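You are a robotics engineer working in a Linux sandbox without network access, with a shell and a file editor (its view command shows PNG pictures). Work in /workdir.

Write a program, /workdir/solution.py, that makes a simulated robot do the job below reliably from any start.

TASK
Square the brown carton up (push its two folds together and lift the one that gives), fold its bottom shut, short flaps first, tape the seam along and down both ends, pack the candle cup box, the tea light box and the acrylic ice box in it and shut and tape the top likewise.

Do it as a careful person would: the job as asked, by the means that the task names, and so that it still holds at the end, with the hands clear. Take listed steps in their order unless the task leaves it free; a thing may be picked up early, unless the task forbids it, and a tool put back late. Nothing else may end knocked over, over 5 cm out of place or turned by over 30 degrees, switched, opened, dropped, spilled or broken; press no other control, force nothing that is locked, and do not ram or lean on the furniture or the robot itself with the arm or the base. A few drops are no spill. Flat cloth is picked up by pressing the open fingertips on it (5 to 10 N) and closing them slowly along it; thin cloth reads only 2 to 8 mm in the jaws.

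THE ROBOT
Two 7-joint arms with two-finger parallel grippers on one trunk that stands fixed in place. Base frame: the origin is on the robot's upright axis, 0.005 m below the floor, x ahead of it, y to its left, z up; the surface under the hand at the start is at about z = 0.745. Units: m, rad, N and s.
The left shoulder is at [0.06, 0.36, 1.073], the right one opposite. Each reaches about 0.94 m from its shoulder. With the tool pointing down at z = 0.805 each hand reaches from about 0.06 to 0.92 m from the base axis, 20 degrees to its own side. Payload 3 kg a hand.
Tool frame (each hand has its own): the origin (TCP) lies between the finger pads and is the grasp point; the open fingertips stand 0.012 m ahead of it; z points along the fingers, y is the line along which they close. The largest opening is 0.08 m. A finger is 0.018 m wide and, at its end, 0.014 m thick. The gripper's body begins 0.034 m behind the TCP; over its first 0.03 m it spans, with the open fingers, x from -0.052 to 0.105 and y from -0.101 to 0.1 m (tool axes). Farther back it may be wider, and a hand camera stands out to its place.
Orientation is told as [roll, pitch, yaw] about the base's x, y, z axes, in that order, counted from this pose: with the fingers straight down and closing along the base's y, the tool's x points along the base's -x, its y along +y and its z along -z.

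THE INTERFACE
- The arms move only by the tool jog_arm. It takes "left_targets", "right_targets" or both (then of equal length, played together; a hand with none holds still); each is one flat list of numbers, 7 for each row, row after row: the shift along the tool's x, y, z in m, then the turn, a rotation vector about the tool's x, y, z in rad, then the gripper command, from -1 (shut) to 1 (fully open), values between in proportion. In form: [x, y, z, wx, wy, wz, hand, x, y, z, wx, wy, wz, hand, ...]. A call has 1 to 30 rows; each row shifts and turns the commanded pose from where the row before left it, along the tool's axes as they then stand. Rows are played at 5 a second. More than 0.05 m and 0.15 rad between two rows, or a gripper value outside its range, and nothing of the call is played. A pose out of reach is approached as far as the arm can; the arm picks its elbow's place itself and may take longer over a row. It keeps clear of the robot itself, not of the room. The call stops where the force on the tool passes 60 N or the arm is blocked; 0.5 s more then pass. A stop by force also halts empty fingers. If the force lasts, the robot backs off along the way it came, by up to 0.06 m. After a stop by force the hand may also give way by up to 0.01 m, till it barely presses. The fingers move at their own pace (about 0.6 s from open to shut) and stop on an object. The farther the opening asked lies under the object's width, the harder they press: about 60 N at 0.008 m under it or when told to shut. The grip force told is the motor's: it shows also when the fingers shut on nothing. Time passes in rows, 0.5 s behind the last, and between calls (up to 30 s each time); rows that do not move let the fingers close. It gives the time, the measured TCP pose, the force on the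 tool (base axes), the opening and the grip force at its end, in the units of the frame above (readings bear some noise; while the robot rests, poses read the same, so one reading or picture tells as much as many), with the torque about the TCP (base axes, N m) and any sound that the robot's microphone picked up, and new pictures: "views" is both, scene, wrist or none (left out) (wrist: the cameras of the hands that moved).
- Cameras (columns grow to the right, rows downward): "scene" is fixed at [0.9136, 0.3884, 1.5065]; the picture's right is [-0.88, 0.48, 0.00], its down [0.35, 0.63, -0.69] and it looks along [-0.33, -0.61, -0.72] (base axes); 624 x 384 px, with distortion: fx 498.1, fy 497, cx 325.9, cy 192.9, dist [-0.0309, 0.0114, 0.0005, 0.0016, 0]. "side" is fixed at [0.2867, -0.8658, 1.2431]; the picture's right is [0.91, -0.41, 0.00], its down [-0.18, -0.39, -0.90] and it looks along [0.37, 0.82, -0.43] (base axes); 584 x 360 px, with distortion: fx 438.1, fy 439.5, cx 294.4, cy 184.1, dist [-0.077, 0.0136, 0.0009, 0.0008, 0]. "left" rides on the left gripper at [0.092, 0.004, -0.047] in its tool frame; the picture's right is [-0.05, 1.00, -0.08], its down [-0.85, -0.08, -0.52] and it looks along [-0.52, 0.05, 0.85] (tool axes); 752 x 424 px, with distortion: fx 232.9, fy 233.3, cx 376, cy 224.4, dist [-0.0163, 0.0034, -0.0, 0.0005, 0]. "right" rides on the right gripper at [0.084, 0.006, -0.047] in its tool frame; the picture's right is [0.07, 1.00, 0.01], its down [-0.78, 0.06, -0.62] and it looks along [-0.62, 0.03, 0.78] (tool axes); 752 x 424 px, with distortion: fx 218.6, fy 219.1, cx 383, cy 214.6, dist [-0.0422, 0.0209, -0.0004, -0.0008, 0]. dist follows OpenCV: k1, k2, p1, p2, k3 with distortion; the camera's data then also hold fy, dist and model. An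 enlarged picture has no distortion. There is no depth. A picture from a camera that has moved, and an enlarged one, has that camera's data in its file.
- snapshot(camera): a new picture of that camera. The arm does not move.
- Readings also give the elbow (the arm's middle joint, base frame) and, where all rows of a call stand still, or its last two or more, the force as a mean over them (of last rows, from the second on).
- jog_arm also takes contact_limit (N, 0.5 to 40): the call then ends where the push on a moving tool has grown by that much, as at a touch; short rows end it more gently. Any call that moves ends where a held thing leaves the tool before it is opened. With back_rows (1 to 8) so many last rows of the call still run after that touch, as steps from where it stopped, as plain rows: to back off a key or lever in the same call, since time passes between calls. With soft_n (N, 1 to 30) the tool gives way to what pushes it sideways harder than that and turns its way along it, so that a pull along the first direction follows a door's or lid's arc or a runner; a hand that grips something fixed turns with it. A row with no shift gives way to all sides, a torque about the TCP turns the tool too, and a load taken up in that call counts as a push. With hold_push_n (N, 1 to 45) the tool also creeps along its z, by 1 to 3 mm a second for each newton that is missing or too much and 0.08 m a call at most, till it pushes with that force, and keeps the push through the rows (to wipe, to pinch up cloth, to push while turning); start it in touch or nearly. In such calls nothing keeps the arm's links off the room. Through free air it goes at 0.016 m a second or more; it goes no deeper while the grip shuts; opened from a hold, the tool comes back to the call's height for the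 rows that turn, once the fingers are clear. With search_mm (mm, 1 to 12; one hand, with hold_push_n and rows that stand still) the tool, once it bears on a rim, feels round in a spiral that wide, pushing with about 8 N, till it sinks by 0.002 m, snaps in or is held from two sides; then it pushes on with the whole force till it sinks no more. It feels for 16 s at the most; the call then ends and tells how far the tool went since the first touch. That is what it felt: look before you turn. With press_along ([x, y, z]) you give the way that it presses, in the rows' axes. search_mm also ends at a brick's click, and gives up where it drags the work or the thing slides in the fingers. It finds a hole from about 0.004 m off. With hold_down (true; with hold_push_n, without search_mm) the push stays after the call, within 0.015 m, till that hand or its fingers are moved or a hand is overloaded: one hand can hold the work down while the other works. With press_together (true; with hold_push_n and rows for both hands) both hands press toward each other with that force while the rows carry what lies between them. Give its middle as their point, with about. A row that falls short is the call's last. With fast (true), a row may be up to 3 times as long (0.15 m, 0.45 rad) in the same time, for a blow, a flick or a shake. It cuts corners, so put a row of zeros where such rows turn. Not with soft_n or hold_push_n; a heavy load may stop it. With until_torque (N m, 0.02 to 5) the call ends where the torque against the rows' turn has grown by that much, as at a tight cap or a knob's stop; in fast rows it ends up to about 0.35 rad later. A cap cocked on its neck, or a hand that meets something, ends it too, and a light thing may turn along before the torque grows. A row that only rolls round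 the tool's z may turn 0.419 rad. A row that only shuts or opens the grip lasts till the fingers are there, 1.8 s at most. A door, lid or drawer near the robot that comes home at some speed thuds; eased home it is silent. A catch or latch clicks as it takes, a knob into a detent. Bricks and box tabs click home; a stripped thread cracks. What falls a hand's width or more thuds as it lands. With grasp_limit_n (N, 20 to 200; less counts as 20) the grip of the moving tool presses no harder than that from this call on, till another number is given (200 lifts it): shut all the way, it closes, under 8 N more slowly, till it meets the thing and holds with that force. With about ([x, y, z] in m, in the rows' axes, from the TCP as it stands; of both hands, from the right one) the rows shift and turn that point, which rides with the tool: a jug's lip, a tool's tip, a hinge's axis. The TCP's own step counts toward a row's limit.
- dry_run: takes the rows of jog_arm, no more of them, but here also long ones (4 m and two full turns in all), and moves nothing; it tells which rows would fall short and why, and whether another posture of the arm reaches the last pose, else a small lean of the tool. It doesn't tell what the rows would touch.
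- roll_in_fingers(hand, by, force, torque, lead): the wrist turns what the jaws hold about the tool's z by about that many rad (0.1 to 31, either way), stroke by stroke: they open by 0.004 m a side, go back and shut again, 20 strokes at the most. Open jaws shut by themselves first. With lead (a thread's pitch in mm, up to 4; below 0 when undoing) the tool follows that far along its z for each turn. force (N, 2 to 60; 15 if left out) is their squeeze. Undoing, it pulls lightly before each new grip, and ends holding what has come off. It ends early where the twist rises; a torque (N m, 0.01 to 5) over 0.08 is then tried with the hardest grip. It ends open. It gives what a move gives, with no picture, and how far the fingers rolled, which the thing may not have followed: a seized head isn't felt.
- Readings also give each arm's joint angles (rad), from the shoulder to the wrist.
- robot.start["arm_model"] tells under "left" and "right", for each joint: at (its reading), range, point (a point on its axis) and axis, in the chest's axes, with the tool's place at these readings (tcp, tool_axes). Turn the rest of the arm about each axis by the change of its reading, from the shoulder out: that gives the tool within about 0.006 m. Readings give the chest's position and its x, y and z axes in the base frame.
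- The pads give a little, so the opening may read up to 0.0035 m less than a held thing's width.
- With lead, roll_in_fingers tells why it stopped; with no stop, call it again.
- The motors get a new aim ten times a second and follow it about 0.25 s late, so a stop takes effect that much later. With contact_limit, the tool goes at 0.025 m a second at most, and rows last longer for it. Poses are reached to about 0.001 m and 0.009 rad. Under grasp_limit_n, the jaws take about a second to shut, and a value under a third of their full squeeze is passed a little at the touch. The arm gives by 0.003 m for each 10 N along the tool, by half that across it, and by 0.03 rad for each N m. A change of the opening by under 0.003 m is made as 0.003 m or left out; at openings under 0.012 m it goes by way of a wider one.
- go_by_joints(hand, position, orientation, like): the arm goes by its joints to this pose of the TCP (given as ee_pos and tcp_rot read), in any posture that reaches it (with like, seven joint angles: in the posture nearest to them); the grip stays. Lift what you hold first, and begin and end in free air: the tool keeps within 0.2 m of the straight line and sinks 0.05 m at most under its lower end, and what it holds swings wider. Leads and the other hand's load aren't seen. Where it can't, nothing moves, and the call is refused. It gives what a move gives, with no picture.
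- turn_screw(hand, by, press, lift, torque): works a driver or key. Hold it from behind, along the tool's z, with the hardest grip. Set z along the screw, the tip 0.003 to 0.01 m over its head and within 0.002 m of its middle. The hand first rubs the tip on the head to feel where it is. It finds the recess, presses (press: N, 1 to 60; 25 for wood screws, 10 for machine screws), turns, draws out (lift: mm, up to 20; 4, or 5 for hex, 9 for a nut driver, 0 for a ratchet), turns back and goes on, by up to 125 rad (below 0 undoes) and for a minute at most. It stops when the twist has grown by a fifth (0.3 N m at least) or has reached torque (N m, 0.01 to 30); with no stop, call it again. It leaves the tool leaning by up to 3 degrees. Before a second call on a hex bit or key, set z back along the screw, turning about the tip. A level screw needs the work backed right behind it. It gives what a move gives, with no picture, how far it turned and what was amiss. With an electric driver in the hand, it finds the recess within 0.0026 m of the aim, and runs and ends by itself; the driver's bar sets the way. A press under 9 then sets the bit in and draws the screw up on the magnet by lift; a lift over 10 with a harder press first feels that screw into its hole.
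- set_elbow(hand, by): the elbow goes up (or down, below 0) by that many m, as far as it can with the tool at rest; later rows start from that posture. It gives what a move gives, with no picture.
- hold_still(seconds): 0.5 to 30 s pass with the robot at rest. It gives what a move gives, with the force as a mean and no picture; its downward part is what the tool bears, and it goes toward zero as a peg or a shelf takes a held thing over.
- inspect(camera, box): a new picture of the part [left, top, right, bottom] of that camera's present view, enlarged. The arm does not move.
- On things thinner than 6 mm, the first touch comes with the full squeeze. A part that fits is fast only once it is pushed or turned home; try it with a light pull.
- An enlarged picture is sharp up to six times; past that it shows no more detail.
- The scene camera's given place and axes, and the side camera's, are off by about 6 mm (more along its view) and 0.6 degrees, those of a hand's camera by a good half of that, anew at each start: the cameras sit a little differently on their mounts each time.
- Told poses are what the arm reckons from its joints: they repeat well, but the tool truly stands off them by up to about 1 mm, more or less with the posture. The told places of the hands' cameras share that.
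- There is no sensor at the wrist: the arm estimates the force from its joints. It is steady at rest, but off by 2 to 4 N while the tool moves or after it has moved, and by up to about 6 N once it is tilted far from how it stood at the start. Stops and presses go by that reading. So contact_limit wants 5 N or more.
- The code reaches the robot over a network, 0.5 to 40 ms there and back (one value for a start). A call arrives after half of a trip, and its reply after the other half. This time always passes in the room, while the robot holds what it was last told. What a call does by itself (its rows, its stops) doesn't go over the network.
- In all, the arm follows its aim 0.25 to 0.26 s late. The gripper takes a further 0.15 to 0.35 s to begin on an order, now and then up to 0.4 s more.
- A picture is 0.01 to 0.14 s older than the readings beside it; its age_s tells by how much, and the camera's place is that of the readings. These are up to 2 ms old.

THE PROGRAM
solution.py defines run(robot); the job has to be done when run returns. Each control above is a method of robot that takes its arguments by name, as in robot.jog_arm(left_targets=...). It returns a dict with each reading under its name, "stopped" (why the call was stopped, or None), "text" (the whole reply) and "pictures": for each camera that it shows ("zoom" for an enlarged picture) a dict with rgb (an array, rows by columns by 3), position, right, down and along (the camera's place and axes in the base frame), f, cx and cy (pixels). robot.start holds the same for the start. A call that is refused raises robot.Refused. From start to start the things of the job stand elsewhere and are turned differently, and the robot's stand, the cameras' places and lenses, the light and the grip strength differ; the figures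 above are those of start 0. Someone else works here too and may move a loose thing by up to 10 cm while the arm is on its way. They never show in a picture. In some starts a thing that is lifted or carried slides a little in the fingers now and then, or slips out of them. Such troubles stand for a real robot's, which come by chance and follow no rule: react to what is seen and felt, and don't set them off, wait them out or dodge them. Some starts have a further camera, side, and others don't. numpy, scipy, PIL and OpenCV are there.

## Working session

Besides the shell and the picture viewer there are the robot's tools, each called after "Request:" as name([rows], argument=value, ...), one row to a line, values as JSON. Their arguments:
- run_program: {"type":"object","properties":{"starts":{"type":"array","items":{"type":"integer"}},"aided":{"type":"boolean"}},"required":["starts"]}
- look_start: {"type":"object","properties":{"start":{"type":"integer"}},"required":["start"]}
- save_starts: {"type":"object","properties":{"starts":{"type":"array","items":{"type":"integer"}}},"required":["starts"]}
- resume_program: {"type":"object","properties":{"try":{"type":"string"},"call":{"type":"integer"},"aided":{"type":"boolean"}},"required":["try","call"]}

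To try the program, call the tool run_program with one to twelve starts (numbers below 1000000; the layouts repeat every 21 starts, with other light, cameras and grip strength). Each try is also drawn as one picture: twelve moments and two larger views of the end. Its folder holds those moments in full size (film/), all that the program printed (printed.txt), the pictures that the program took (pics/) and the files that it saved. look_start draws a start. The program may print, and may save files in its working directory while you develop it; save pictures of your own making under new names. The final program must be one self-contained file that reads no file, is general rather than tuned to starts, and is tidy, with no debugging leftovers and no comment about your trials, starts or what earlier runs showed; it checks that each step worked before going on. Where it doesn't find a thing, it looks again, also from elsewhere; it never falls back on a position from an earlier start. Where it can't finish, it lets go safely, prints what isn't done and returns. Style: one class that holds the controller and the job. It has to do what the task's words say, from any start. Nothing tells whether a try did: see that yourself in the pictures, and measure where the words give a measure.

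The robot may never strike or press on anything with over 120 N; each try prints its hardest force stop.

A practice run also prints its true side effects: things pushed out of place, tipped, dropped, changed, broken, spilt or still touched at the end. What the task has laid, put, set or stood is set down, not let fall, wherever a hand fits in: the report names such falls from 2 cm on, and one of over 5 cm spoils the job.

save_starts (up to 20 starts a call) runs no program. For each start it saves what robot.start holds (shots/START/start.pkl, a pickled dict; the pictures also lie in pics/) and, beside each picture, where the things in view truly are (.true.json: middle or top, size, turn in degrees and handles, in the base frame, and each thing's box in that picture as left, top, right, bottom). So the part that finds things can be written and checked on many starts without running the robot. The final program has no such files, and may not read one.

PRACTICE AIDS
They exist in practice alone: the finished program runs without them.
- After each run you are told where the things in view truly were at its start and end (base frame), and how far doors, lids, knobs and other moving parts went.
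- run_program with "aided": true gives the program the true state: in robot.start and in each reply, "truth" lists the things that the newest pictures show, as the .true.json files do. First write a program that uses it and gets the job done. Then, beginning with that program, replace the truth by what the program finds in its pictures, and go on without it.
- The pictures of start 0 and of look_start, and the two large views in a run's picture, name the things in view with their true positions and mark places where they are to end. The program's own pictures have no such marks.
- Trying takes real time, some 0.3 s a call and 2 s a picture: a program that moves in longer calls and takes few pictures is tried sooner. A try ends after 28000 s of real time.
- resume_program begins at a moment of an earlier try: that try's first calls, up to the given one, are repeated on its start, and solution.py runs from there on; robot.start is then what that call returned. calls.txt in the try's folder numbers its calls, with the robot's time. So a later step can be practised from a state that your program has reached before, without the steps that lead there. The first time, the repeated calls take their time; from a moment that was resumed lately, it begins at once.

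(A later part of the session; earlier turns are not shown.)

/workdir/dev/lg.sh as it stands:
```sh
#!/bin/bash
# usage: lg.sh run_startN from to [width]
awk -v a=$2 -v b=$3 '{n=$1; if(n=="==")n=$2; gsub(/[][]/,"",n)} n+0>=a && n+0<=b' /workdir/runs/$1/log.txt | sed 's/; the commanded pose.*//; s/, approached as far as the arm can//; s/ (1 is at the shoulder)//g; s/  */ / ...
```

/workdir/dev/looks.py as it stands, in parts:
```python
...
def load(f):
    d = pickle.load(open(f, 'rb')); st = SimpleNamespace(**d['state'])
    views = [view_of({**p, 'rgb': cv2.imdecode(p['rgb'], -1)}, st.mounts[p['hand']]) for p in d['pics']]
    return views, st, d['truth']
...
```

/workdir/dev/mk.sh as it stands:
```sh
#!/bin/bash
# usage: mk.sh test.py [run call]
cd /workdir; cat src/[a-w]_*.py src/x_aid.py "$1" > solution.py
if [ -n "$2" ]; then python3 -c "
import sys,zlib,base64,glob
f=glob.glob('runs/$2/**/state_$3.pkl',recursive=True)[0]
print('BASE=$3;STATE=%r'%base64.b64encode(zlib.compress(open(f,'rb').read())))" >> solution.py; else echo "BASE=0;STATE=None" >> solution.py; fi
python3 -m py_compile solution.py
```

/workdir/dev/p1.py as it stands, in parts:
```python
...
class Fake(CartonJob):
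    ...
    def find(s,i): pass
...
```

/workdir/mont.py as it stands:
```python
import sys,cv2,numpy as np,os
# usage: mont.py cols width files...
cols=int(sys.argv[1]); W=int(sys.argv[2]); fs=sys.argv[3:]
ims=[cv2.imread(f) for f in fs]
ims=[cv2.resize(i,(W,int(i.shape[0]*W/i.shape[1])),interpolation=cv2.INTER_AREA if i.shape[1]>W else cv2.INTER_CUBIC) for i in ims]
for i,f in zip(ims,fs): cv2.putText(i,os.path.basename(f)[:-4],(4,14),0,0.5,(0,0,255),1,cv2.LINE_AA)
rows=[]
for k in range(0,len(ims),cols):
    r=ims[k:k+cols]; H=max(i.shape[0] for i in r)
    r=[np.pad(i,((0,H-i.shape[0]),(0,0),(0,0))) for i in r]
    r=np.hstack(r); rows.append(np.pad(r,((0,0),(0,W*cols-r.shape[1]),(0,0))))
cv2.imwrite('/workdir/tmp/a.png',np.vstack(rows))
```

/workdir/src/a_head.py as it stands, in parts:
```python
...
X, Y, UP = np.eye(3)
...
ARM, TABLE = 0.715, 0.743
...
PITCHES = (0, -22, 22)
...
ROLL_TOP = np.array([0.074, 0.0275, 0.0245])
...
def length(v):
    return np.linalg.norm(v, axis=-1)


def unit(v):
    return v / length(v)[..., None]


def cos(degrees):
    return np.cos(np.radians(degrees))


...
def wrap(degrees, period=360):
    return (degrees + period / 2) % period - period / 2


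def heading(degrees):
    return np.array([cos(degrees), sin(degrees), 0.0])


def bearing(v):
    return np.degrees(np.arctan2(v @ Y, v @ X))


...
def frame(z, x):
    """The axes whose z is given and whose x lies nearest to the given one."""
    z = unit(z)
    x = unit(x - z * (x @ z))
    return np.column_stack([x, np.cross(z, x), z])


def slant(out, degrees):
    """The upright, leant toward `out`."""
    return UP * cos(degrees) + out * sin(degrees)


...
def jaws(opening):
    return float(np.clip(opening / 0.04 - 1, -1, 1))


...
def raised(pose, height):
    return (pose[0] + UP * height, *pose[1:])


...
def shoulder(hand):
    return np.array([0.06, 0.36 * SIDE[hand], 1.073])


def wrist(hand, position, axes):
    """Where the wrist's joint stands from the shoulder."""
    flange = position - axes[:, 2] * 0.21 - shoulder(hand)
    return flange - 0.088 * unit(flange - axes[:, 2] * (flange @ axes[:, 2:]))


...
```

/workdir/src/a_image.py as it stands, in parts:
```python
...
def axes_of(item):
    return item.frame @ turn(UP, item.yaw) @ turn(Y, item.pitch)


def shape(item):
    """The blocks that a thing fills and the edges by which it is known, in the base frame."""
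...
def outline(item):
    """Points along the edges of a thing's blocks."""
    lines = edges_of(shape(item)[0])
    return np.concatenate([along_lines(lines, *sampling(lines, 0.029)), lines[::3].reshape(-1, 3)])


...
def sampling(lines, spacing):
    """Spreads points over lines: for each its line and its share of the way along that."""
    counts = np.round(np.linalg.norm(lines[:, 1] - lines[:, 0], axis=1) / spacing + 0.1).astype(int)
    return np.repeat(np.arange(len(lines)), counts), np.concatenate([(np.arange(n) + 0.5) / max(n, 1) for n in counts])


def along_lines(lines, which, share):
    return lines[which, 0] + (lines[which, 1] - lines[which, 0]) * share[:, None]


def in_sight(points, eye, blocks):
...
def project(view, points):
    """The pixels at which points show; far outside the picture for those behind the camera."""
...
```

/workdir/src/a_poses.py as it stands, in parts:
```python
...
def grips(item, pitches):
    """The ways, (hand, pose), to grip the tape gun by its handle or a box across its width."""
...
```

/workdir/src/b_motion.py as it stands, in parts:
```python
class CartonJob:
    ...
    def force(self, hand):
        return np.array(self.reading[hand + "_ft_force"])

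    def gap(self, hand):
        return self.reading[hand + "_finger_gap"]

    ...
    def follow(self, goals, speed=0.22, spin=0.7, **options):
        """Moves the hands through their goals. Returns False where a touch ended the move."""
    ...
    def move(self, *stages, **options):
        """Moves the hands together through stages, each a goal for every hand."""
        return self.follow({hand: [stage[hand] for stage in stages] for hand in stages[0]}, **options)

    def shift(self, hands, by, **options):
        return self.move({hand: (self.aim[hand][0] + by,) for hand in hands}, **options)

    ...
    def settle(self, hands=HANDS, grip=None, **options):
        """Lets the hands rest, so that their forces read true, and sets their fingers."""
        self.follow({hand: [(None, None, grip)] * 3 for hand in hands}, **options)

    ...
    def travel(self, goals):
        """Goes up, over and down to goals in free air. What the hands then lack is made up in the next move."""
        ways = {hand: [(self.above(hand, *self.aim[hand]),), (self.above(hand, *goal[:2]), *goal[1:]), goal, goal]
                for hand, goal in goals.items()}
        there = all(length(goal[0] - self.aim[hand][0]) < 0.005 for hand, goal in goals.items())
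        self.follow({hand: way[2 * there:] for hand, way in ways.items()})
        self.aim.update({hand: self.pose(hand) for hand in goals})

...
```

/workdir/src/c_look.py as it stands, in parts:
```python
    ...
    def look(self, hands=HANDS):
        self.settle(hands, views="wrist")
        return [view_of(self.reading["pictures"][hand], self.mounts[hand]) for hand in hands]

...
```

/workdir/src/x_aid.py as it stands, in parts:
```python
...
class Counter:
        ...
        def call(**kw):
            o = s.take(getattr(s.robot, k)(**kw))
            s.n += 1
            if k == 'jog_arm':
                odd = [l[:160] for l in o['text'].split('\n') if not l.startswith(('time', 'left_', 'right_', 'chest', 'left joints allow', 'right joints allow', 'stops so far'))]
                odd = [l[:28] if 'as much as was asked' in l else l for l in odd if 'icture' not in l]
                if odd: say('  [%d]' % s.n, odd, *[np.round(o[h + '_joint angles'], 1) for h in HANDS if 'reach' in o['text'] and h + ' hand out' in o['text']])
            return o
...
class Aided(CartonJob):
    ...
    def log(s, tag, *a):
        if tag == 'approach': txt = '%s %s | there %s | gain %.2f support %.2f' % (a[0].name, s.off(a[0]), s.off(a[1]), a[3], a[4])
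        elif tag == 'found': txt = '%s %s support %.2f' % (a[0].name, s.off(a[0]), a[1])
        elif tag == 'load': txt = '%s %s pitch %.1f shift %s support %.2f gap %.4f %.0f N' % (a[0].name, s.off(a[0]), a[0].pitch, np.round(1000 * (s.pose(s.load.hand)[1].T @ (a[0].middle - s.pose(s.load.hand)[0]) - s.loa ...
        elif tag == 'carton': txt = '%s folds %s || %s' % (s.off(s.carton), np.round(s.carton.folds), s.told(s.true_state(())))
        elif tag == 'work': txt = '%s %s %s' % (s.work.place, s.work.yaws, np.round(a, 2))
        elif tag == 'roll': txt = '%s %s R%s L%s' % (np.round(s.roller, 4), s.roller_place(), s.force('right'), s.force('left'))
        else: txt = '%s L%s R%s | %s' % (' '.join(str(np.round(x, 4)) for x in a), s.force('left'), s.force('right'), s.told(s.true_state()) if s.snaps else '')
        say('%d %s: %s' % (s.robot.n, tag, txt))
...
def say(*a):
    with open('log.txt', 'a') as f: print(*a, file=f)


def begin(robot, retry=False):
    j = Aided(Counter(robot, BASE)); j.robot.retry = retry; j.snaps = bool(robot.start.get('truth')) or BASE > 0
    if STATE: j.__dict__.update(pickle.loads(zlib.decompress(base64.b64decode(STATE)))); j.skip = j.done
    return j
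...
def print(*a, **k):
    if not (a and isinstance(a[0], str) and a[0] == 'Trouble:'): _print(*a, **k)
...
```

```bash
cd /workdir && cat > dev/ov.py <<'EOF'
"""ov.py run_start:call[:item] ... draws the looks, cropped round the item, with the believed outline."""
exec(open('/workdir/dev/looks.py').read())
def tile(v, items, size=(380, 280), draw=True):
    im = np.ascontiguousarray(v.picture['rgb'][..., :3]); px = project(v, shape(items[0])[1].reshape(-1, 3))
    c = (px.min(0) + px.max(0)) / 2; r = max(np.ptp(px, axis=0) / size) * 1.5; k = 1 / r
    M = np.array([[k, 0, size[0] / 2 - k * c[0]], [0, k, size[1] / 2 - k * c[1]]])
    out = cv2.warpAffine(im, M, size, flags=cv2.INTER_CUBIC)
    for it, col in zip(items, [(0, 255, 0), (255, 0, 0), (0, 0, 255)]):
        if not draw: break
        b, l = shape(it); P = along_lines(l, *sampling(l, 0.008)); P = P[in_sight(P, v.picture['position'], b)]
        for p in project(v, P) @ M[:, :2].T + M[:, 2]: cv2.circle(out, tuple(int(x) for x in p), 1, col, -1)
    return out
def save(tiles, cols=4):
    tiles += [0 * tiles[0]] * (-len(tiles) % cols)
    cv2.imwrite('/workdir/tmp/a.png', np.vstack([np.hstack(tiles[i:i + cols]) for i in range(0, len(tiles), cols)])[..., ::-1])
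if __name__ == '__main__' and sys.argv[0].endswith('ov.py'):
    T = []
    for a in sys.argv[1:]:
        r, n, *w = a.split(':'); views, st, truth = load('/workdir/runs/%s/look_%s.pkl' % (r, n))
        T += [tile(v, [getattr(st, (w + ['carton'])[0])]) for v in views]
    save(T, min(4, len(T)))
EOF
python3 dev/ov.py 078_start9:271 078_start9:273 078_start15:539 078_start15:541; grep -h "found: carton" runs/07[3-8]*/log.txt | awk '{print $NF}' | sort -n | uniq -c | head -30 | tr '\n' ' '; for d in runs/07[3-8]*; do echo -n "$(basename $d): "; grep -B3 "step 12 \|step 28 " $d/log.txt | grep "found: carton" | awk '{printf "%s ", $NF}'; echo; done | grep "0\."
```

```text
      1 0.20       1 0.22       3 0.26       4 0.27       3 0.28       1 0.30       3 0.31       1 0.34       1 0.35       2 0.36       1 0.37       1 0.38       3 0.39       3 0.40       3 0.41      10 0.42      13 0.43       8 0.44      15 0.45      19 0.46      35 0.47      40 0.48      46 0.49      30 0.50      35 0.51      35 0.52      23 0.53      15 0.54      18 0.55      19 0.56 074_start1: 0.42 
074_start10: 0.42 
074_start14: 0.37 
074_start18: 0.26 0.45 
074_start2: 0.39 
074_start5: 0.40 
075_start10: 0.42 
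075_start17: 0.43 
076_start12: 0.46 
076_start3: 0.42 
076_start8: 0.42 
078_start15: 0.39 
078_start4: 0.41 0.40 
```

View /workdir/tmp/a.png

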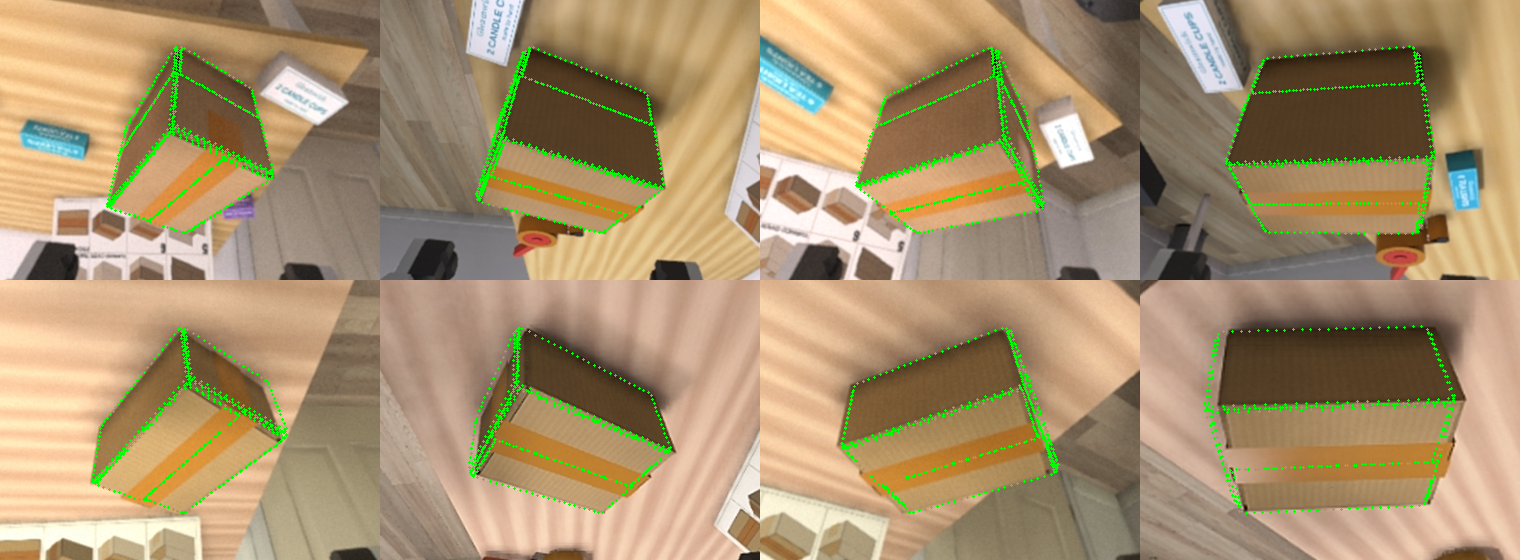

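```bash
cd /workdir && python3 dev/ov.py 078_start6:88:gun 078_start6:98:gun 078_start6:108:gun 078_start6:118:gun 078_start6:128:gun 078_start7:80:gun 078_start7:90:gun 078_start7:100:gun; cat tmp/g2.py; dev/lg.sh 078_start19 0 20
```

```text
exec(open('/workdir/dev/looks.py').read())
for log in sorted(glob.glob('/workdir/runs/0[67]*/log.txt')):
    L=[l for l in open(log) if re.match(r'\d+ (slid|found)',l)]
    out=[]
    for i,l in enumerate(L[:-1]):
        if 'slid' in l and 'found: tape' in L[i+1]:
            P=[]
            for k in (i-1,i+1):
                f=log.replace('log.txt','look_%s.pkl'%L[k].split()[0])
                if not os.path.exists(f): break
                d=pickle.load(open(f,'rb')); g=d['state']['gun']; t=d['truth'].get('red tape gun')
                if t: P.append((np.array(t['centre'])+heading(t['yaw'])*0.037+heading(t['yaw']+90)*0.0107,t['yaw']))
            if len(P)==2:
                goal=g.middle+axes_of(g)@ROLL_TOP
                out.append('%.0f/%.0f y%+.0f'%(1000*length((P[1][0]-P[0][0])[:2]),1000*length((goal-P[0][0])[:2]),P[1][1]-P[0][1]))
    if out: print(log[14:-8],out[:5])
 [11] ['stopped in row 10 (right han']
== 12 step 1 survey t=48
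12 work: [0.512 0.032 0. ] {True: 5, False: -90} []
14 found: candle cup box off [-3. 3. 5.] yaw 0.2 support 0.85
16 approach: candle cup box off [-3. 3. 5.] yaw 0.2 | there off [-0. 0. 5.] yaw -0.2 | gain -0.01 support 0.87
TROUBLE require:72 < open_up:1344 the carton stays flat
TROUBLE require:72 < open_up:1344 the carton stays flat
TROUBLE require:72 < open_up:1344 the carton stays flat
```

View /workdir/tmp/a.png

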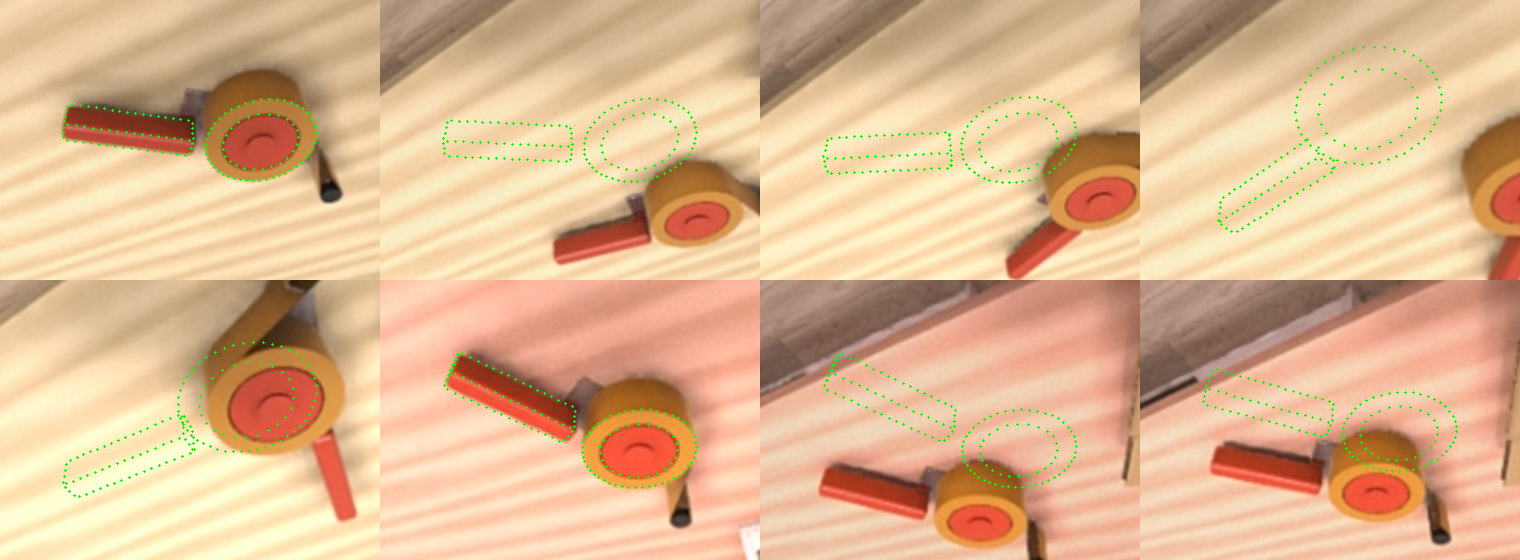

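```bash
cd /workdir && OMP_NUM_THREADS=1 python3 tmp/g2.py | grep "^07" | cut -c1-150; cat > tmp/g3.py <<'EOF'
exec(open('/workdir/dev/looks.py').read())
S = pickle.load(open('/workdir/data/scenes.pkl', 'rb'))
for n in range(21):
    g = S[n][1][4]; out = unit((g.middle - shoulder('right')) * [1, 1, 0]); along = heading(g.yaw)
    pose = grips(g, PITCHES)[0][1]; lack = ARM * (length(wrist('right', *pose[:2])) / ARM - 0.985)
    if lack < -0.01: continue
    roll = g.middle + axes_of(g) @ ROLL_TOP; side = np.cross(UP, along); side *= -np.sign(side @ out)
    res = []
    for back in (0, 0.05, 0.095):
        best = None
        for r in range(0, 50, 2):
            for p in (0, 12, 24, 35, -12, -24):
                z = -unit(UP + side * np.tan(np.radians(r)) / cos(p) - along * np.tan(np.radians(p)))
                if length(wrist('right', g.middle - along * back, frame(z, -along))) < 0.985 * ARM: best = best or (r, p)
        res.append(best)
    print(n, 'lack %.0f mm' % (1000 * lack), 'rel yaw %.0f' % wrap(g.yaw - bearing(out)), 'grip r %.3f roll r %.3f' % (length((g.middle - shoulder('right'))[:2]), length((roll - shoulder('right'))[:2])), res, np.round(g.middle[:2], 2))
EOF
python3 tmp/g3.py
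```

```text
070_start4 ['118/122 y-1']
074_start10 ['179/188 y-2']
074_start2 ['103/113 y+1', '102/103 y+1']
074_start5 ['117/120 y+0', '119/115 y+1']
074_start7 ['181/193 y-1']
074_start9 ['203/204 y+1']
075_start10 ['149/160 y-1', '153/152 y+1']
075_start12 ['121/127 y+1']
076_start12 ['121/128 y+0', '125/120 y+0']
076_start15 ['157/156 y+0']
076_start6 ['2/129 y-1', '2/128 y+0', '2/128 y-1', '2/128 y-1', '1/128 y+0']
076_start7 ['115/164 y+12', '3/81 y+4', '1/80 y+2', '39/93 y+22']
076_start8 ['196/203 y+9', '201/196 y-9']
078_start15 ['160/160 y+0']
078_start4 ['106/112 y+0', '115/111 y-1']
078_start6 ['21/190 y+28', '102/118 y-332']
078_start7 ['39/165 y+11', '56/151 y+4', '87/100 y+3']
078_start9 ['253/256 y+2']
1 lack -6 mm rel yaw 23 grip r 0.781 roll r 0.841 [(0, 0), (0, 0), (0, 0)] [ 0.82 -0.54]
2 lack 62 mm rel yaw 38 grip r 0.849 roll r 0.893 [(0, 35), (0, 12), (0, 0)] [ 0.9  -0.48]
4 lack 64 mm rel yaw 52 grip r 0.851 roll r 0.877 [(6, 35), (0, 24), (0, 12)] [ 0.91 -0.45]
5 lack 70 mm rel yaw 84 grip r 0.857 roll r 0.841 [(24, 12), (24, 0), (24, 0)] [ 0.92 -0.3 ]
6 lack 93 mm rel yaw 90 grip r 0.879 roll r 0.854 [None, None, None] [ 0.94 -0.44]
7 lack 133 mm rel yaw 79 grip r 0.921 roll r 0.911 [None, None, None] [ 0.94 -0.63]
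8 lack 171 mm rel yaw 85 grip r 0.957 roll r 0.940 [None, None, None] [ 1.02 -0.36]
9 lack 139 mm rel yaw 96 grip r 0.925 roll r 0.893 [None, None, None] [ 0.97 -0.53]
10 lack 130 mm rel yaw 46 grip r 0.916 roll r 0.950 [None, None, (8, 35)] [ 0.92 -0.05]
11 lack -10 mm rel yaw 8 grip r 0.776 roll r 0.847 [(0, 0), (0, 0), (0, 0)] [ 0.83 -0.42]
12 lack 75 mm rel yaw 79 grip r 0.862 roll r 0.853 [(26, 24), (24, 0), (22, 0)] [ 0.91 -0.51]
15 lack 106 mm rel yaw 15 grip r 0.893 roll r 0.958 [None, (0, 24), (0, 12)] [ 0.94 -0.51]
20 lack 91 mm rel yaw -9 grip r 0.878 roll r 0.956 [None, (0, 24), (0, 0)] [ 0.93 -0.51]
```

```bash
cd /workdir && cat > tmp/g4.py <<'EOF'
exec(open('/workdir/dev/looks.py').read())
for log in sorted(glob.glob('/workdir/runs/07*/log.txt')):
    L=[l for l in open(log) if re.match(r'\d+ (slid|found|approach)',l)]; n=0
    for i,l in enumerate(L[:-1]):
        if 'slid' in l and 'found: tape' in L[i+1] and n<2:
            P=[]
            for k in (i-2,i-1,i+1):
                f=log.replace('log.txt','look_%s.pkl'%L[k].split()[0])
                if not os.path.exists(f): break
                P.append(pickle.load(open(f,'rb')))
            if len(P)<3: continue
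            g=P[1]['state']['gun']; p,R=P[1]['state']['aim']['right']; op=0.02*(P[1]['state']['grip']['right']+1)
            roll=g.middle+axes_of(g)@ROLL_TOP; out=unit((roll-shoulder('right'))*[1,1,0]); pad=p+R@[0,-op,0.012]
            if abs((pad-roll)@out+0.04)>0.02 or abs(R[:,0]@out)>0.5: continue
            t=[d['truth'].get('red tape gun') for d in P]; want=P[2]['state']['gun'].middle-g.middle; n+=1
            got=length(np.subtract(t[2]['centre'],(t[0] or t[1])['centre'])) if t[2] and (t[0] or t[1]) else np.nan
            print(log[14:-8],'tilt %.0f off %.3f open %.3f dir %.0f got %.0f/%.0f'%(np.degrees(np.arccos(-R[2,2])),(pad-roll)@out,2*op,wrap(bearing(want)-bearing(-out)),1000*got,1000*length(want)),re.search(r'R\[.*?\]',l).group(0))
EOF
python3 tmp/g4.py; grep -n "hold_push" runs/074_start7/calls.txt | cut -c1-250 | head -3; sed -n 84,88p runs/078_start7/calls.txt | cut -c1-250
```

```text
070_start4 tilt 34 off -0.041 open 0.050 dir -4 got 118/120 R[ 3.2 -0.4  9.9]
074_start10 tilt 34 off -0.040 open 0.050 dir -24 got 180/190 R[ 6.1 -2.   8.1]
074_start2 tilt 34 off -0.041 open 0.050 dir -11 got 102/114 R[ 6.3 -1.5 11.1]
074_start2 tilt 34 off -0.040 open 0.050 dir 172 got 103/104 R[-2.6 -0.7  9.1]
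074_start5 tilt 20 off -0.040 open 0.050 dir -4 got 117/120 R[2.  2.1 9.7]
074_start5 tilt 20 off -0.041 open 0.050 dir 176 got 120/117 R[-1.8  0.4 10.9]
074_start7 tilt 34 off -0.040 open 0.050 dir -9 got 181/193 R[ 4.4 -1.6  9.6]
074_start9 tilt 34 off -0.039 open 0.050 dir -23 got 203/206 R[ 1.7 -1.8 11. ]
075_start10 tilt 34 off -0.039 open 0.050 dir -17 got 150/161 R[ 7.7 -1.1 11.1]
075_start10 tilt 34 off -0.040 open 0.050 dir 162 got 153/152 R[-8.4 -4.  11.6]
075_start12 tilt 27 off -0.040 open 0.050 dir 0 got 120/130 R[ 5.5 -0.2 10.6]
076_start12 tilt 27 off -0.044 open 0.050 dir -4 got 121/132 R[ 3.1 -1.5  9.7]
076_start12 tilt 27 off -0.042 open 0.050 dir 176 got 125/117 R[-4.1 -0.3  8.8]
076_start6 tilt 20 off -0.042 open 0.050 dir -22 got 1/130 R[-0.8 -0.2  0.8]
076_start6 tilt 20 off -0.043 open 0.050 dir -22 got 2/130 R[-1.1 -0.7  0.8]
076_start7 tilt 20 off -0.042 open 0.050 dir -2 got 107/165 R[ 2.1 -1.2  0. ]
076_start7 tilt 20 off -0.043 open 0.050 dir 18 got 1/81 R[ 2.2 -0.7  1.5]
076_start8 tilt 33 off -0.042 open 0.050 dir 16 got 190/202 R[1.2 3.4 7.6]
076_start8 tilt 38 off -0.043 open 0.050 dir -159 got 195/186 R[-4.5 -0.1 10.4]
078_start4 tilt 33 off -0.041 open 0.050 dir 1 got 106/110 R[ 7.3  1.9 15.9]
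078_start4 tilt 33 off -0.041 open 0.050 dir -175 got 114/115 R[-2.   1.9 16.8]
078_start6 tilt 33 off -0.040 open 0.050 dir 24 got nan/175 R[10.4 10.8 16.7]
078_start6 tilt 28 off -0.040 open 0.050 dir 35 got 45/172 R[ 6.2 13.5 15.1]
078_start7 tilt 33 off -0.040 open 0.050 dir -2 got 32/165 R[16.7 -2.  14.4]
078_start7 tilt 33 off -0.041 open 0.050 dir 4 got 54/151 R[12.6 -2.6 12.2]
078_start9 tilt 28 off -0.042 open 0.050 dir 26 got 252/256 R[ 3.3  2.4 16.7]
84 226.8 s jog_arm
85 230.9 s jog_arm
86 231.0 s snapshot
87 231.0 s snapshot
88 232.2 s jog_arm
```

```bash
cd /workdir && cat > dev/t_drag.py <<'EOF'

def run(robot):
    j = begin(robot, True); j.snaps = False; r = j.robot; h = 'right'
    def tell(tag):
        j.look([h]); t = r.last.get('red tape gun')
        say(tag, np.round(j.pose(h)[0], 4), j.force(h), t and (np.round(t['centre'], 4), t['yaw']), 'gap %.4f' % j.gap(h))
    try:
        for tilt, off, N in ((33, 0.041, 16), (33, 0.041, 9), (33, 0.028, 16), (42, 0.028, 16)):
            j.find(j.gun); g = j.gun
            roll = g.middle + axes_of(g) @ ROLL_TOP; out = unit((roll - shoulder(h)) * [1, 1, 0])
            axes = frame(-slant(out, -tilt), np.cross(out, UP)); pose = roll - out * off - axes @ [0, -0.025, 0.012], axes, jaws(0.05)
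            j.travel({h: raised(pose, 0.05)}); j.move({h: raised(pose, 0.006)}, speed=0.08); tell('--- free %s' % [tilt, off, N])
            j.move({h: raised(pose, -0.012)}, speed=0.012, contact_limit=6); tell('touch %.4f' % (j.pose(h)[0][2] - pose[0][2]))
            o = dict(hold_push_n=N, press_along=(-UP @ axes).tolist())
            j.follow({h: [j.aim[h]] * 6}, **o); j.aim[h] = j.pose(h); tell('press')
            r.inspect(camera='right', box=[283, 130, 483, 330])
            for d in (0.004, 0.005):
                j.shift([h], -out * d, speed=0.01, **o); j.aim[h] = j.pose(h); tell('drag')
            j.shift([h], UP * 0.05)
    except Exception as e: say('CRASH', traceback.format_exc())
EOF
dev/mk.sh dev/t_drag.py 078_start6 86
```

```text
(no output)
```

Request:
resume_program(try="078_start6", call=86, aided=true)

```text
start 6: the program ran to its end; ended at 326 s after 60 calls; force stops 0; side effects: none; picture: runs/079_start6/film.png
truly, at the start (base frame, m): brown carton middle [0.605, -0.138, 0.734], turned -36.0 degrees; candle cup box middle [0.533, 0.09, 0.753], turned 37.0 degrees; brown carton inside top [0.579, -0.174, 0.803], turned -36.0 degrees; tea light box middle [0.478, -0.012, 0.751], turned 136.0 degrees; acrylic ice box middle [0.624, 0.16, 0.752], turned 144.0 degrees; brown carton front bottom flap middle [0.555, -0.206, 0.734], turned to 0.0 degrees (shut 90.0, open 0.0); brown carton left bottom flap middle [0.535, -0.187, 0.741], turned to 0.0 degrees (shut 90.0, open 0.0); brown carton back bottom flap middle [0.664, -0.286, 0.743], turned to 0.0 degrees (shut 90.0, open 0.0); brown carton right bottom flap middle [0.689, -0.299, 0.737], turned to -0.0 degrees (shut 90.0, open 0.0); brown carton left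 wall middle [0.583, -0.121, 0.741], turned to 2.0 degrees (shut 90.0, open 0.0); brown carton left top flap middle [0.631, -0.056, 0.741], turned to 0.0 degrees (shut 90.0, open 0.0); brown carton back wall middle [0.714, -0.217, 0.743], turned to 178.0 degrees (shut 90.0, open 0.0); brown carton front top flap middle [0.655, -0.069, 0.734], turned to 0.0 degrees (shut 90.0, open 0.0); brown carton right wall middle [0.737, -0.233, 0.737], turned to 2.0 degrees (shut 90.0, open 0.0); leaflet middle [0.9, 0.114, 0.865], turned -67.0 degrees; brown carton back top flap middle [0.765, -0.148, 0.743], turned to 0.0 degrees (shut 90.0, open 0.0)
truly, at the end (base frame, m): brown carton middle [0.625, -0.116, 0.734], turned -105.0 degrees; candle cup box middle [0.493, 0.156, 0.753], turned 36.0 degrees; brown carton inside top [0.582, -0.104, 0.803], turned -105.0 degrees; tea light box middle [0.325, 0.032, 0.751], turned 46.0 degrees; acrylic ice box middle [0.624, 0.16, 0.752], turned 144.0 degrees; red tape gun middle [0.926, -0.402, 0.761], turned 84.0 degrees; brown carton back top flap middle [0.676, -0.249, 0.808], turned to 0.0 degrees (shut 90.0, open 0.0); brown carton right top flap middle [0.663, -0.285, 0.77], turned to -0.0 degrees (shut 90.0, open 0.0); brown carton front top flap middle [0.707, -0.138, 0.734], turned to 0.0 degrees (shut 90.0, open 0.0); brown carton back wall middle [0.594, -0.227, 0.808], turned to 148.7 degrees (shut 90.0, open 0.0); brown carton left top flap middle [0.713, -0.1, 0.773], turned to 0.0 degrees (shut 90.0, open 0.0); brown carton left wall middle [0.635, -0.079, 0.773], turned to 31.3 degrees (shut 90.0, open 0.0); door lever middle [0.778, 0.694, 1.013], turned to -0.0 degrees (shut 0.0, open 40.0); brown carton right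 bottom flap middle [0.506, -0.242, 0.77], turned to -0.0 degrees (shut 90.0, open 0.0); brown carton back bottom flap middle [0.512, -0.204, 0.808], turned to 0.1 degrees (shut 90.0, open 0.0); brown carton front bottom flap middle [0.543, -0.093, 0.734], turned to 0.0 degrees (shut 90.0, open 0.0)
truly, parts that move: brown carton front bottom flap turns from 90 (shut) to 0 (open) degrees: 0 at the start, 0 to 0 on the way, 0 at the end; brown carton left bottom flap turns from 90 (shut) to 0 (open) degrees: 0 at the start, 0 to 0 on the way, 0 at the end; brown carton back bottom flap turns from 90 (shut) to 0 (open) degrees: 0 at the start, 0 to 0.1 on the way, 0.1 at the end; brown carton right bottom flap turns from 90 (shut) to 0 (open) degrees: -0 at the start, -0 to -0 on the way, -0 at the end; brown carton left wall turns from 90 (shut) to 0 (open) degrees: 2 at the start, 2 to 86.5 on the way, 31.3 at the end; brown carton left top flap turns from 90 (shut) to 0 (open) degrees: 0 at the start, 0 to 0 on the way, 0 at the end; brown carton back wall turns from 90 (shut) to 0 (open) degrees: 178 at the start, 93.6 to 178 on the way, 148.7 at the end; brown carton front top flap turns from 90 (shut) to 0 (open) degrees: 0 at the start, 0 to 0 on the way, 0 at the end
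```

```bash
cd /workdir && grep -v "^ *\[\|found" runs/079*/log.txt | sed 's/array//; s/  */ /g' | cut -c1-160; ls runs/079*/pics | grep zoom.png
```

```text
--- free [33, 0.041, 16] [ 0.845 -0.3636 0.7883] [-2.9 0. 2.6] (([ 0.919, -0.402, 0.761]), 85.0) gap 0.0502
touch 0.0004 [ 0.845 -0.3636 0.7831] [-2.9 0.8 2. ] (([ 0.919, -0.402, 0.761]), 85.0) gap 0.0502
press [ 0.8449 -0.3633 0.7819] [-8.1 -0.3 15.4] (([ 0.919, -0.402, 0.762]), 85.0) gap 0.0502
drag [ 0.8409 -0.3632 0.7778] [-5.9 1.7 9.7] (([ 0.918, -0.402, 0.765]), 84.0) gap 0.0502
drag [ 0.8392 -0.3633 0.777 ] [ 3.2 0.9 13.2] (([ 0.918, -0.402, 0.765]), 84.0) gap 0.0509
--- free [33, 0.041, 9] [ 0.8486 -0.3643 0.7884] [-2.2 0.9 2.5] (([ 0.923, -0.402, 0.761]), 84.0) gap 0.0502
touch 0.0004 [ 0.8488 -0.3641 0.7828] [-1.2 0.2 1.1] (([ 0.923, -0.402, 0.761]), 84.0) gap 0.0502
press [ 0.849 -0.3643 0.7825] [-5.5 0.4 8.5] (([ 0.923, -0.402, 0.761]), 84.0) gap 0.0502
drag [ 0.8448 -0.3638 0.7806] [-2.5 1.8 5.6] (([ 0.921, -0.402, 0.763]), 84.0) gap 0.0502
drag [ 0.8408 -0.3636 0.778 ] [-1.6 0.9 6. ] (([ 0.918, -0.402, 0.765]), 84.0) gap 0.0502
--- free [33, 0.028, 16] [ 0.8633 -0.3645 0.7893] [-2.4 -0.2 -0.1] (([ 0.924, -0.402, 0.761]), 84.0) gap 0.0502
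touch 0.0007 [ 0.8642 -0.3644 0.7831] [-2.3 0.4 0.9] (([ 0.925, -0.403, 0.761]), 84.0) gap 0.0502
press [ 0.8645 -0.3644 0.7821] [-7.5 -0.2 16.3] (([ 0.925, -0.403, 0.761]), 84.0) gap 0.0502
drag [ 0.8615 -0.364 0.7812] [-4.4 1.4 14.5] (([ 0.923, -0.402, 0.763]), 84.0) gap 0.0505
drag [ 0.8562 -0.3635 0.7797] [-5.9 1.7 14.6] (([ 0.92 , -0.402, 0.765]), 84.0) gap 0.0505
--- free [42, 0.028, 16] [ 0.8652 -0.3644 0.7846] [-1.7 -0.3 1.7] (([ 0.925, -0.403, 0.761]), 84.0) gap 0.0502
touch 0.0004 [ 0.8656 -0.3645 0.7786] [-2.3 -0.1 1.8] (([ 0.925, -0.403, 0.761]), 84.0) gap 0.0502
press [ 0.8656 -0.3643 0.7777] [-6.2 -0.9 15.4] (([ 0.925, -0.403, 0.761]), 84.0) gap 0.0505
drag [ 0.862 -0.3641 0.7767] [-4.7 -0.8 14.7] (([ 0.923, -0.402, 0.763]), 84.0) gap 0.0505
drag [ 0.8576 -0.3634 0.7752] [-4.6 0.9 12.3] (([ 0.921, -0.402, 0.765]), 84.0) gap 0.0505
122_zoom.png
138_zoom.png
154_zoom.png
171_zoom.png
```

```bash
cd /workdir && python3 mont.py 2 600 runs/079_start6/pics/122_zoom.png runs/079_start6/pics/171_zoom.png 2>&1 | tail -1; ls dev/mont.py mont.py 2>&1; grep -h "slid" runs/07[4-8]*/log.txt | awk '{print $0}' | sed 's/ |.*//; s/  */ /g' | head -0
```

```text
ls: cannot access 'dev/mont.py': No such file or directory
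mont.py
```

View /workdir/tmp/a.png

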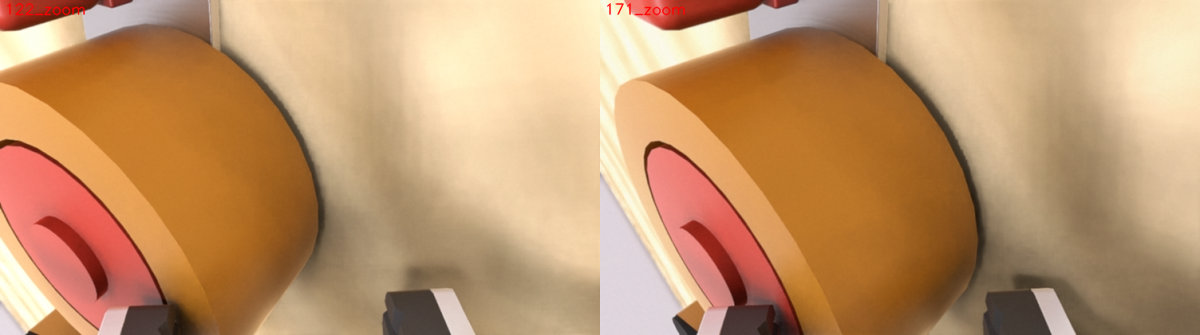

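```bash
cd /workdir && cat > dev/t_drag.py <<'EOF'

def run(robot):
    j = begin(robot, True); j.snaps = False; r = j.robot; h = 'right'
    def tell(tag):
        j.look([h]); t = r.last.get('red tape gun'); p = j.pose(h)[0] - pose[0]
        say(tag, 'tcp', np.round(1000 * np.r_[p @ out, p[2]], 1), 'F', j.force(h) - f0, 'gun', t and (np.round(1000 * np.r_[(t['centre'] - c0) @ out, t['centre'][2] - c0[2]]), t['yaw']))
    try:
        for tilt, off, N, op in ((36, 0.003, 16, 0.064), (36, -0.019, 8, 0.08), (36, 0.022, 16, 0.06), (36, 0.022, 28, 0.06), (33, 0.041, 10, 0.05)):
            j.find(j.gun); g = j.gun; c0 = np.array(r.truth['red tape gun']['centre'])
            roll = g.middle + axes_of(g) @ ROLL_TOP; out = unit((roll - shoulder(h)) * [1, 1, 0])
            if op == 0.08: tilt = 22
            axes = frame(-slant(out, -tilt), np.cross(out, UP)); pose = roll - out * off - axes @ [0, -op / 2, 0.012], axes, jaws(op)
            j.travel({h: raised(pose, 0.05)}); j.move({h: raised(pose, 0.008)}, speed=0.08); j.settle([h]); f0 = j.force(h)
            j.move({h: raised(pose, -0.012)}, speed=0.012, contact_limit=6); tell('--- touch %s' % [tilt, off, N, op])
            o = dict(hold_push_n=N, press_along=(-UP @ axes).tolist())
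            j.follow({h: [j.aim[h]] * 6}, **o); j.aim[h] = j.pose(h)
            for d in (0.015, 0.015, 0.02):
                j.shift([h], -out * d, speed=0.03, **o); j.aim[h] = j.pose(h); tell('drag')
            j.shift([h], UP * 0.05)
            if op != 0.064: 
                j.find(j.gun); g = j.gun; roll = g.middle + axes_of(g) @ ROLL_TOP
                axes = frame(-slant(out, -36), np.cross(out, UP)); pose = roll - axes @ [0, -0.035, 0.012], axes, jaws(0.07)
                j.travel({h: raised(pose, 0.05)}); j.move({h: raised(pose, 0.008)}, speed=0.08); j.move({h: raised(pose, -0.012)}, speed=0.012, contact_limit=6)
                o = dict(hold_push_n=16, press_along=(-UP @ axes).tolist()); j.follow({h: [j.aim[h]] * 6}, **o); j.aim[h] = j.pose(h)
                j.shift([h], out * 0.04, speed=0.03, **o); j.aim[h] = j.pose(h); tell('back'); j.shift([h], UP * 0.05)
    except Exception as e: say('CRASH', traceback.format_exc())
EOF
dev/mk.sh dev/t_drag.py 078_start6 86
```

```text
(no output)
```

Request:
resume_program(try="078_start6", call=86, aided=true)

```text
start 6: the program ran to its end; ended at 432 s after 109 calls; force stops 0; side effects: carton taper is still touched; picture: runs/080_start6/film.png
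truly, at the start (base frame, m): brown carton middle [0.605, -0.138, 0.734], turned -36.0 degrees; candle cup box middle [0.533, 0.09, 0.753], turned 37.0 degrees; brown carton inside top [0.579, -0.174, 0.803], turned -36.0 degrees; tea light box middle [0.478, -0.012, 0.751], turned 136.0 degrees; acrylic ice box middle [0.624, 0.16, 0.752], turned 144.0 degrees; brown carton front bottom flap middle [0.555, -0.206, 0.734], turned to 0.0 degrees (shut 90.0, open 0.0); brown carton left bottom flap middle [0.535, -0.187, 0.741], turned to 0.0 degrees (shut 90.0, open 0.0); brown carton back bottom flap middle [0.664, -0.286, 0.743], turned to 0.0 degrees (shut 90.0, open 0.0); brown carton right bottom flap middle [0.689, -0.299, 0.737], turned to -0.0 degrees (shut 90.0, open 0.0); brown carton left wall middle [0.583, -0.121, 0.741], turned to 2.0 degrees (shut 90.0, open 0.0); brown carton left top flap middle [0.631, -0.056, 0.741], turned to 0.0 degrees (shut 90.0, open 0.0); brown carton back wall middle [0.714, -0.217, 0.743], turned to 178.0 degrees (shut 90.0, open 0.0); brown carton front top flap middle [0.655, -0.069, 0.734], turned to 0.0 degrees (shut 90.0, open 0.0); brown carton right wall middle [0.737, -0.233, 0.737], turned to 2.0 degrees (shut 90.0, open 0.0); leaflet middle [0.9, 0.114, 0.865], turned -67.0 degrees; brown carton back top flap middle [0.765, -0.148, 0.743], turned to 0.0 degrees (shut 90.0, open 0.0)
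truly, at the end (base frame, m): brown carton middle [0.62, -0.112, 0.734], turned -109.0 degrees; candle cup box middle [0.493, 0.156, 0.753], turned 36.0 degrees; brown carton inside top [0.578, -0.097, 0.803], turned -109.0 degrees; tea light box middle [0.325, 0.032, 0.751], turned 46.0 degrees; acrylic ice box middle [0.624, 0.16, 0.752], turned 144.0 degrees; red tape gun middle [1.002, -0.391, 0.761], turned 100.0 degrees; brown carton back top flap middle [0.663, -0.245, 0.815], turned to 0.0 degrees (shut 90.0, open 0.0); brown carton right top flap middle [0.646, -0.282, 0.773], turned to -0.0 degrees (shut 90.0, open 0.0); brown carton front top flap middle [0.7, -0.14, 0.734], turned to 0.0 degrees (shut 90.0, open 0.0); brown carton left top flap middle [0.71, -0.101, 0.776], turned to 0.0 degrees (shut 90.0, open 0.0); door lever middle [0.778, 0.694, 1.013], turned to -0.0 degrees (shut 0.0, open 40.0); brown carton right wall middle [0.57, -0.255, 0.773], turned to 34.5 degrees (shut 90.0, open 0.0); brown carton back wall middle [0.583, -0.217, 0.815], turned to 145.5 degrees (shut 90.0, open 0.0); brown carton left wall middle [0.633, -0.074, 0.776], turned to 34.5 degrees (shut 90.0, open 0.0); door middle [0.614, 0.932, 0.992], turned to 0.0 degrees (shut 0.0, open 100.0)
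truly, parts that move: brown carton front bottom flap turns from 90 (shut) to 0 (open) degrees: 0 at the start, 0 to 0 on the way, 0 at the end; brown carton left bottom flap turns from 90 (shut) to 0 (open) degrees: 0 at the start, 0 to 0 on the way, 0 at the end; brown carton back bottom flap turns from 90 (shut) to 0 (open) degrees: 0 at the start, 0 to 0.1 on the way, 0.1 at the end; brown carton right bottom flap turns from 90 (shut) to 0 (open) degrees: -0 at the start, -0 to -0 on the way, -0 at the end; brown carton left wall turns from 90 (shut) to 0 (open) degrees: 2 at the start, 2 to 34.5 on the way, 34.5 at the end; brown carton left top flap turns from 90 (shut) to 0 (open) degrees: 0 at the start, 0 to 0 on the way, 0 at the end; brown carton back wall turns from 90 (shut) to 0 (open) degrees: 178 at the start, 145.5 to 178 on the way, 145.5 at the end; brown carton front top flap turns from 90 (shut) to 0 (open) degrees: 0 at the start, 0 to 0 on the way, 0 at the end
```

```bash
cd /workdir && grep -v "stopped in\|found" runs/080*/log.txt | sed 's/array//; s/  */ /g' | cut -c1-160
```

```text
--- touch [36, 0.003, 16, 0.064] tcp [0.3 4.5] F [ 0.5 0.4 -1. ] gun (([1., 0.]), 85.0)
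drag tcp [-10.5 3.9] F [ 6.7 0.7 14.7] gun (([-4., 4.]), 85.0)
drag tcp [-26.6 2.7] F [ 5.3 1.7 11.7] gun (([-10., 4.]), 89.0)
drag tcp [-46.7 -2.8] F [ 4.4 -0.6 10.4] gun (([-16., 4.]), 93.0)
--- touch [22, -0.019, 8, 0.08] tcp [0.6 0.3] F [-0.2 -0.8 0.2] gun (([1., 0.]), 93.0)
drag tcp [-12.3 -0.2] F [3.1 1.5 6.3] gun (([-6., 0.]), 98.0)
drag tcp [-26.8 -0.1] F [ 3.8 -1.3 8. ] gun (([-18., 0.]), 100.0)
drag tcp [-47.7 -0.1] F [3.2 0.3 9.2] gun (([-37., 0.]), 103.0)
back tcp [40.4 3.4] F [-5.3 -1.7 14.4] gun (([2., 0.]), 102.0)
--- touch [36, 0.022, 16, 0.06] tcp [0.2 0.4] F [-0.7 -1.5 0.7] gun (([0., 0.]), 102.0)
drag tcp [-11.1 -2.2] F [ 5. -3.3 13.1] gun (([-5., 4.]), 102.0)
drag tcp [-25.4 -3.4] F [ 4.5 -1.5 15.2] gun (([-12., 4.]), 105.0)
drag tcp [-46. -4.5] F [ 5.8 -1.7 12.6] gun (([-23., 4.]), 109.0)
back tcp [40.7 3.4] F [-4.1 -1.6 15.3] gun (([26., 0.]), 117.0)
--- touch [36, 0.022, 28, 0.06] tcp [0.2 0.6] F [ 0.2 -0.5 0. ] gun (([0., 0.]), 117.0)
drag tcp [-8.8 -2.2] F [ 5.1 -1.9 21.8] gun (([-4., 7.]), 117.0)
drag tcp [-23.2 -4. ] F [ 8.7 -0.4 23.8] gun (([-9., 11.]), 117.0)
drag tcp [-45.9 -5.6] F [-3.3 -1.5 27. ] gun (([-28., 34.]), 113.0)
back tcp [41.9 3.4] F [-8.8 0.7 16.1] gun (([40., 0.]), 101.0)
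--- touch [33, 0.041, 10, 0.05] tcp [-0.5 0.9] F [0.4 1.6 1.1] gun (([0., 0.]), 101.0)
drag tcp [-15. -4.8] F [1.8 0.1 3.4] gun (([-6., 4.]), 101.0)
drag tcp [-30.7 -11. ] F [ 0.1 -1.1 1.5] gun (([-6., 3.]), 101.0)
drag tcp [-50. -18.6] F [2.3 0.6 3.5] gun (([1., 0.]), 100.0)
 [195] ['right hand out of reach, approached as far as the arm can: row 4 (row 4: the arm is stretched; short by 0.001 m and 0.0 rad)'] [-0. 1.5 0.1 0.5 -0.2 0.
CRASH Traceback (most recent call last):
 File "solution.py", line 1859, in run
 j.shift([h], out * 0.04, speed=0.03, **o); j.aim[h] = j.pose(h); tell('back'); j.shift([h], UP * 0.05)
 ~~~~~~~^^^^^^^^^^^^^^^^^^^^^^^^^^^^^^^^^^
 File "solution.py", line 843, in shift
 return self.move({hand: (self.aim[hand][0] + by,) for hand in hands}, **options)
 ~~~~~~~~~^^^^^^^^^^^^^^^^^^^^^^^^^^^^^^^^^^^^^^^^^^^^^^^^^^^^^^^^^^^^^^^^
 File "solution.py", line 840, in move
 return self.follow({hand: [stage[hand] for stage in stages] for hand in stages[0]}, **options)
 ~~~~~~~~~~~^^^^^^^^^^^^^^^^^^^^^^^^^^^^^^^^^^^^^^^^^^^^^^^^^^^^^^^^^^^^^^^^^^^^^^^^^^^^
 File "solution.py", line 835, in follow
 require(not stopped and not short, stopped or "a pose was out of reach")
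 ~~~~~~~^^^^^^^^^^^^^^^^^^^^^^^^^^^^^^^^^^^^^^^^^^^^^^^^^^^^^^^^^^^^^^^^^
 File "solution.py", line 72, in require
 raise RuntimeError(complaint)
RuntimeError: a pose was out of reach
```

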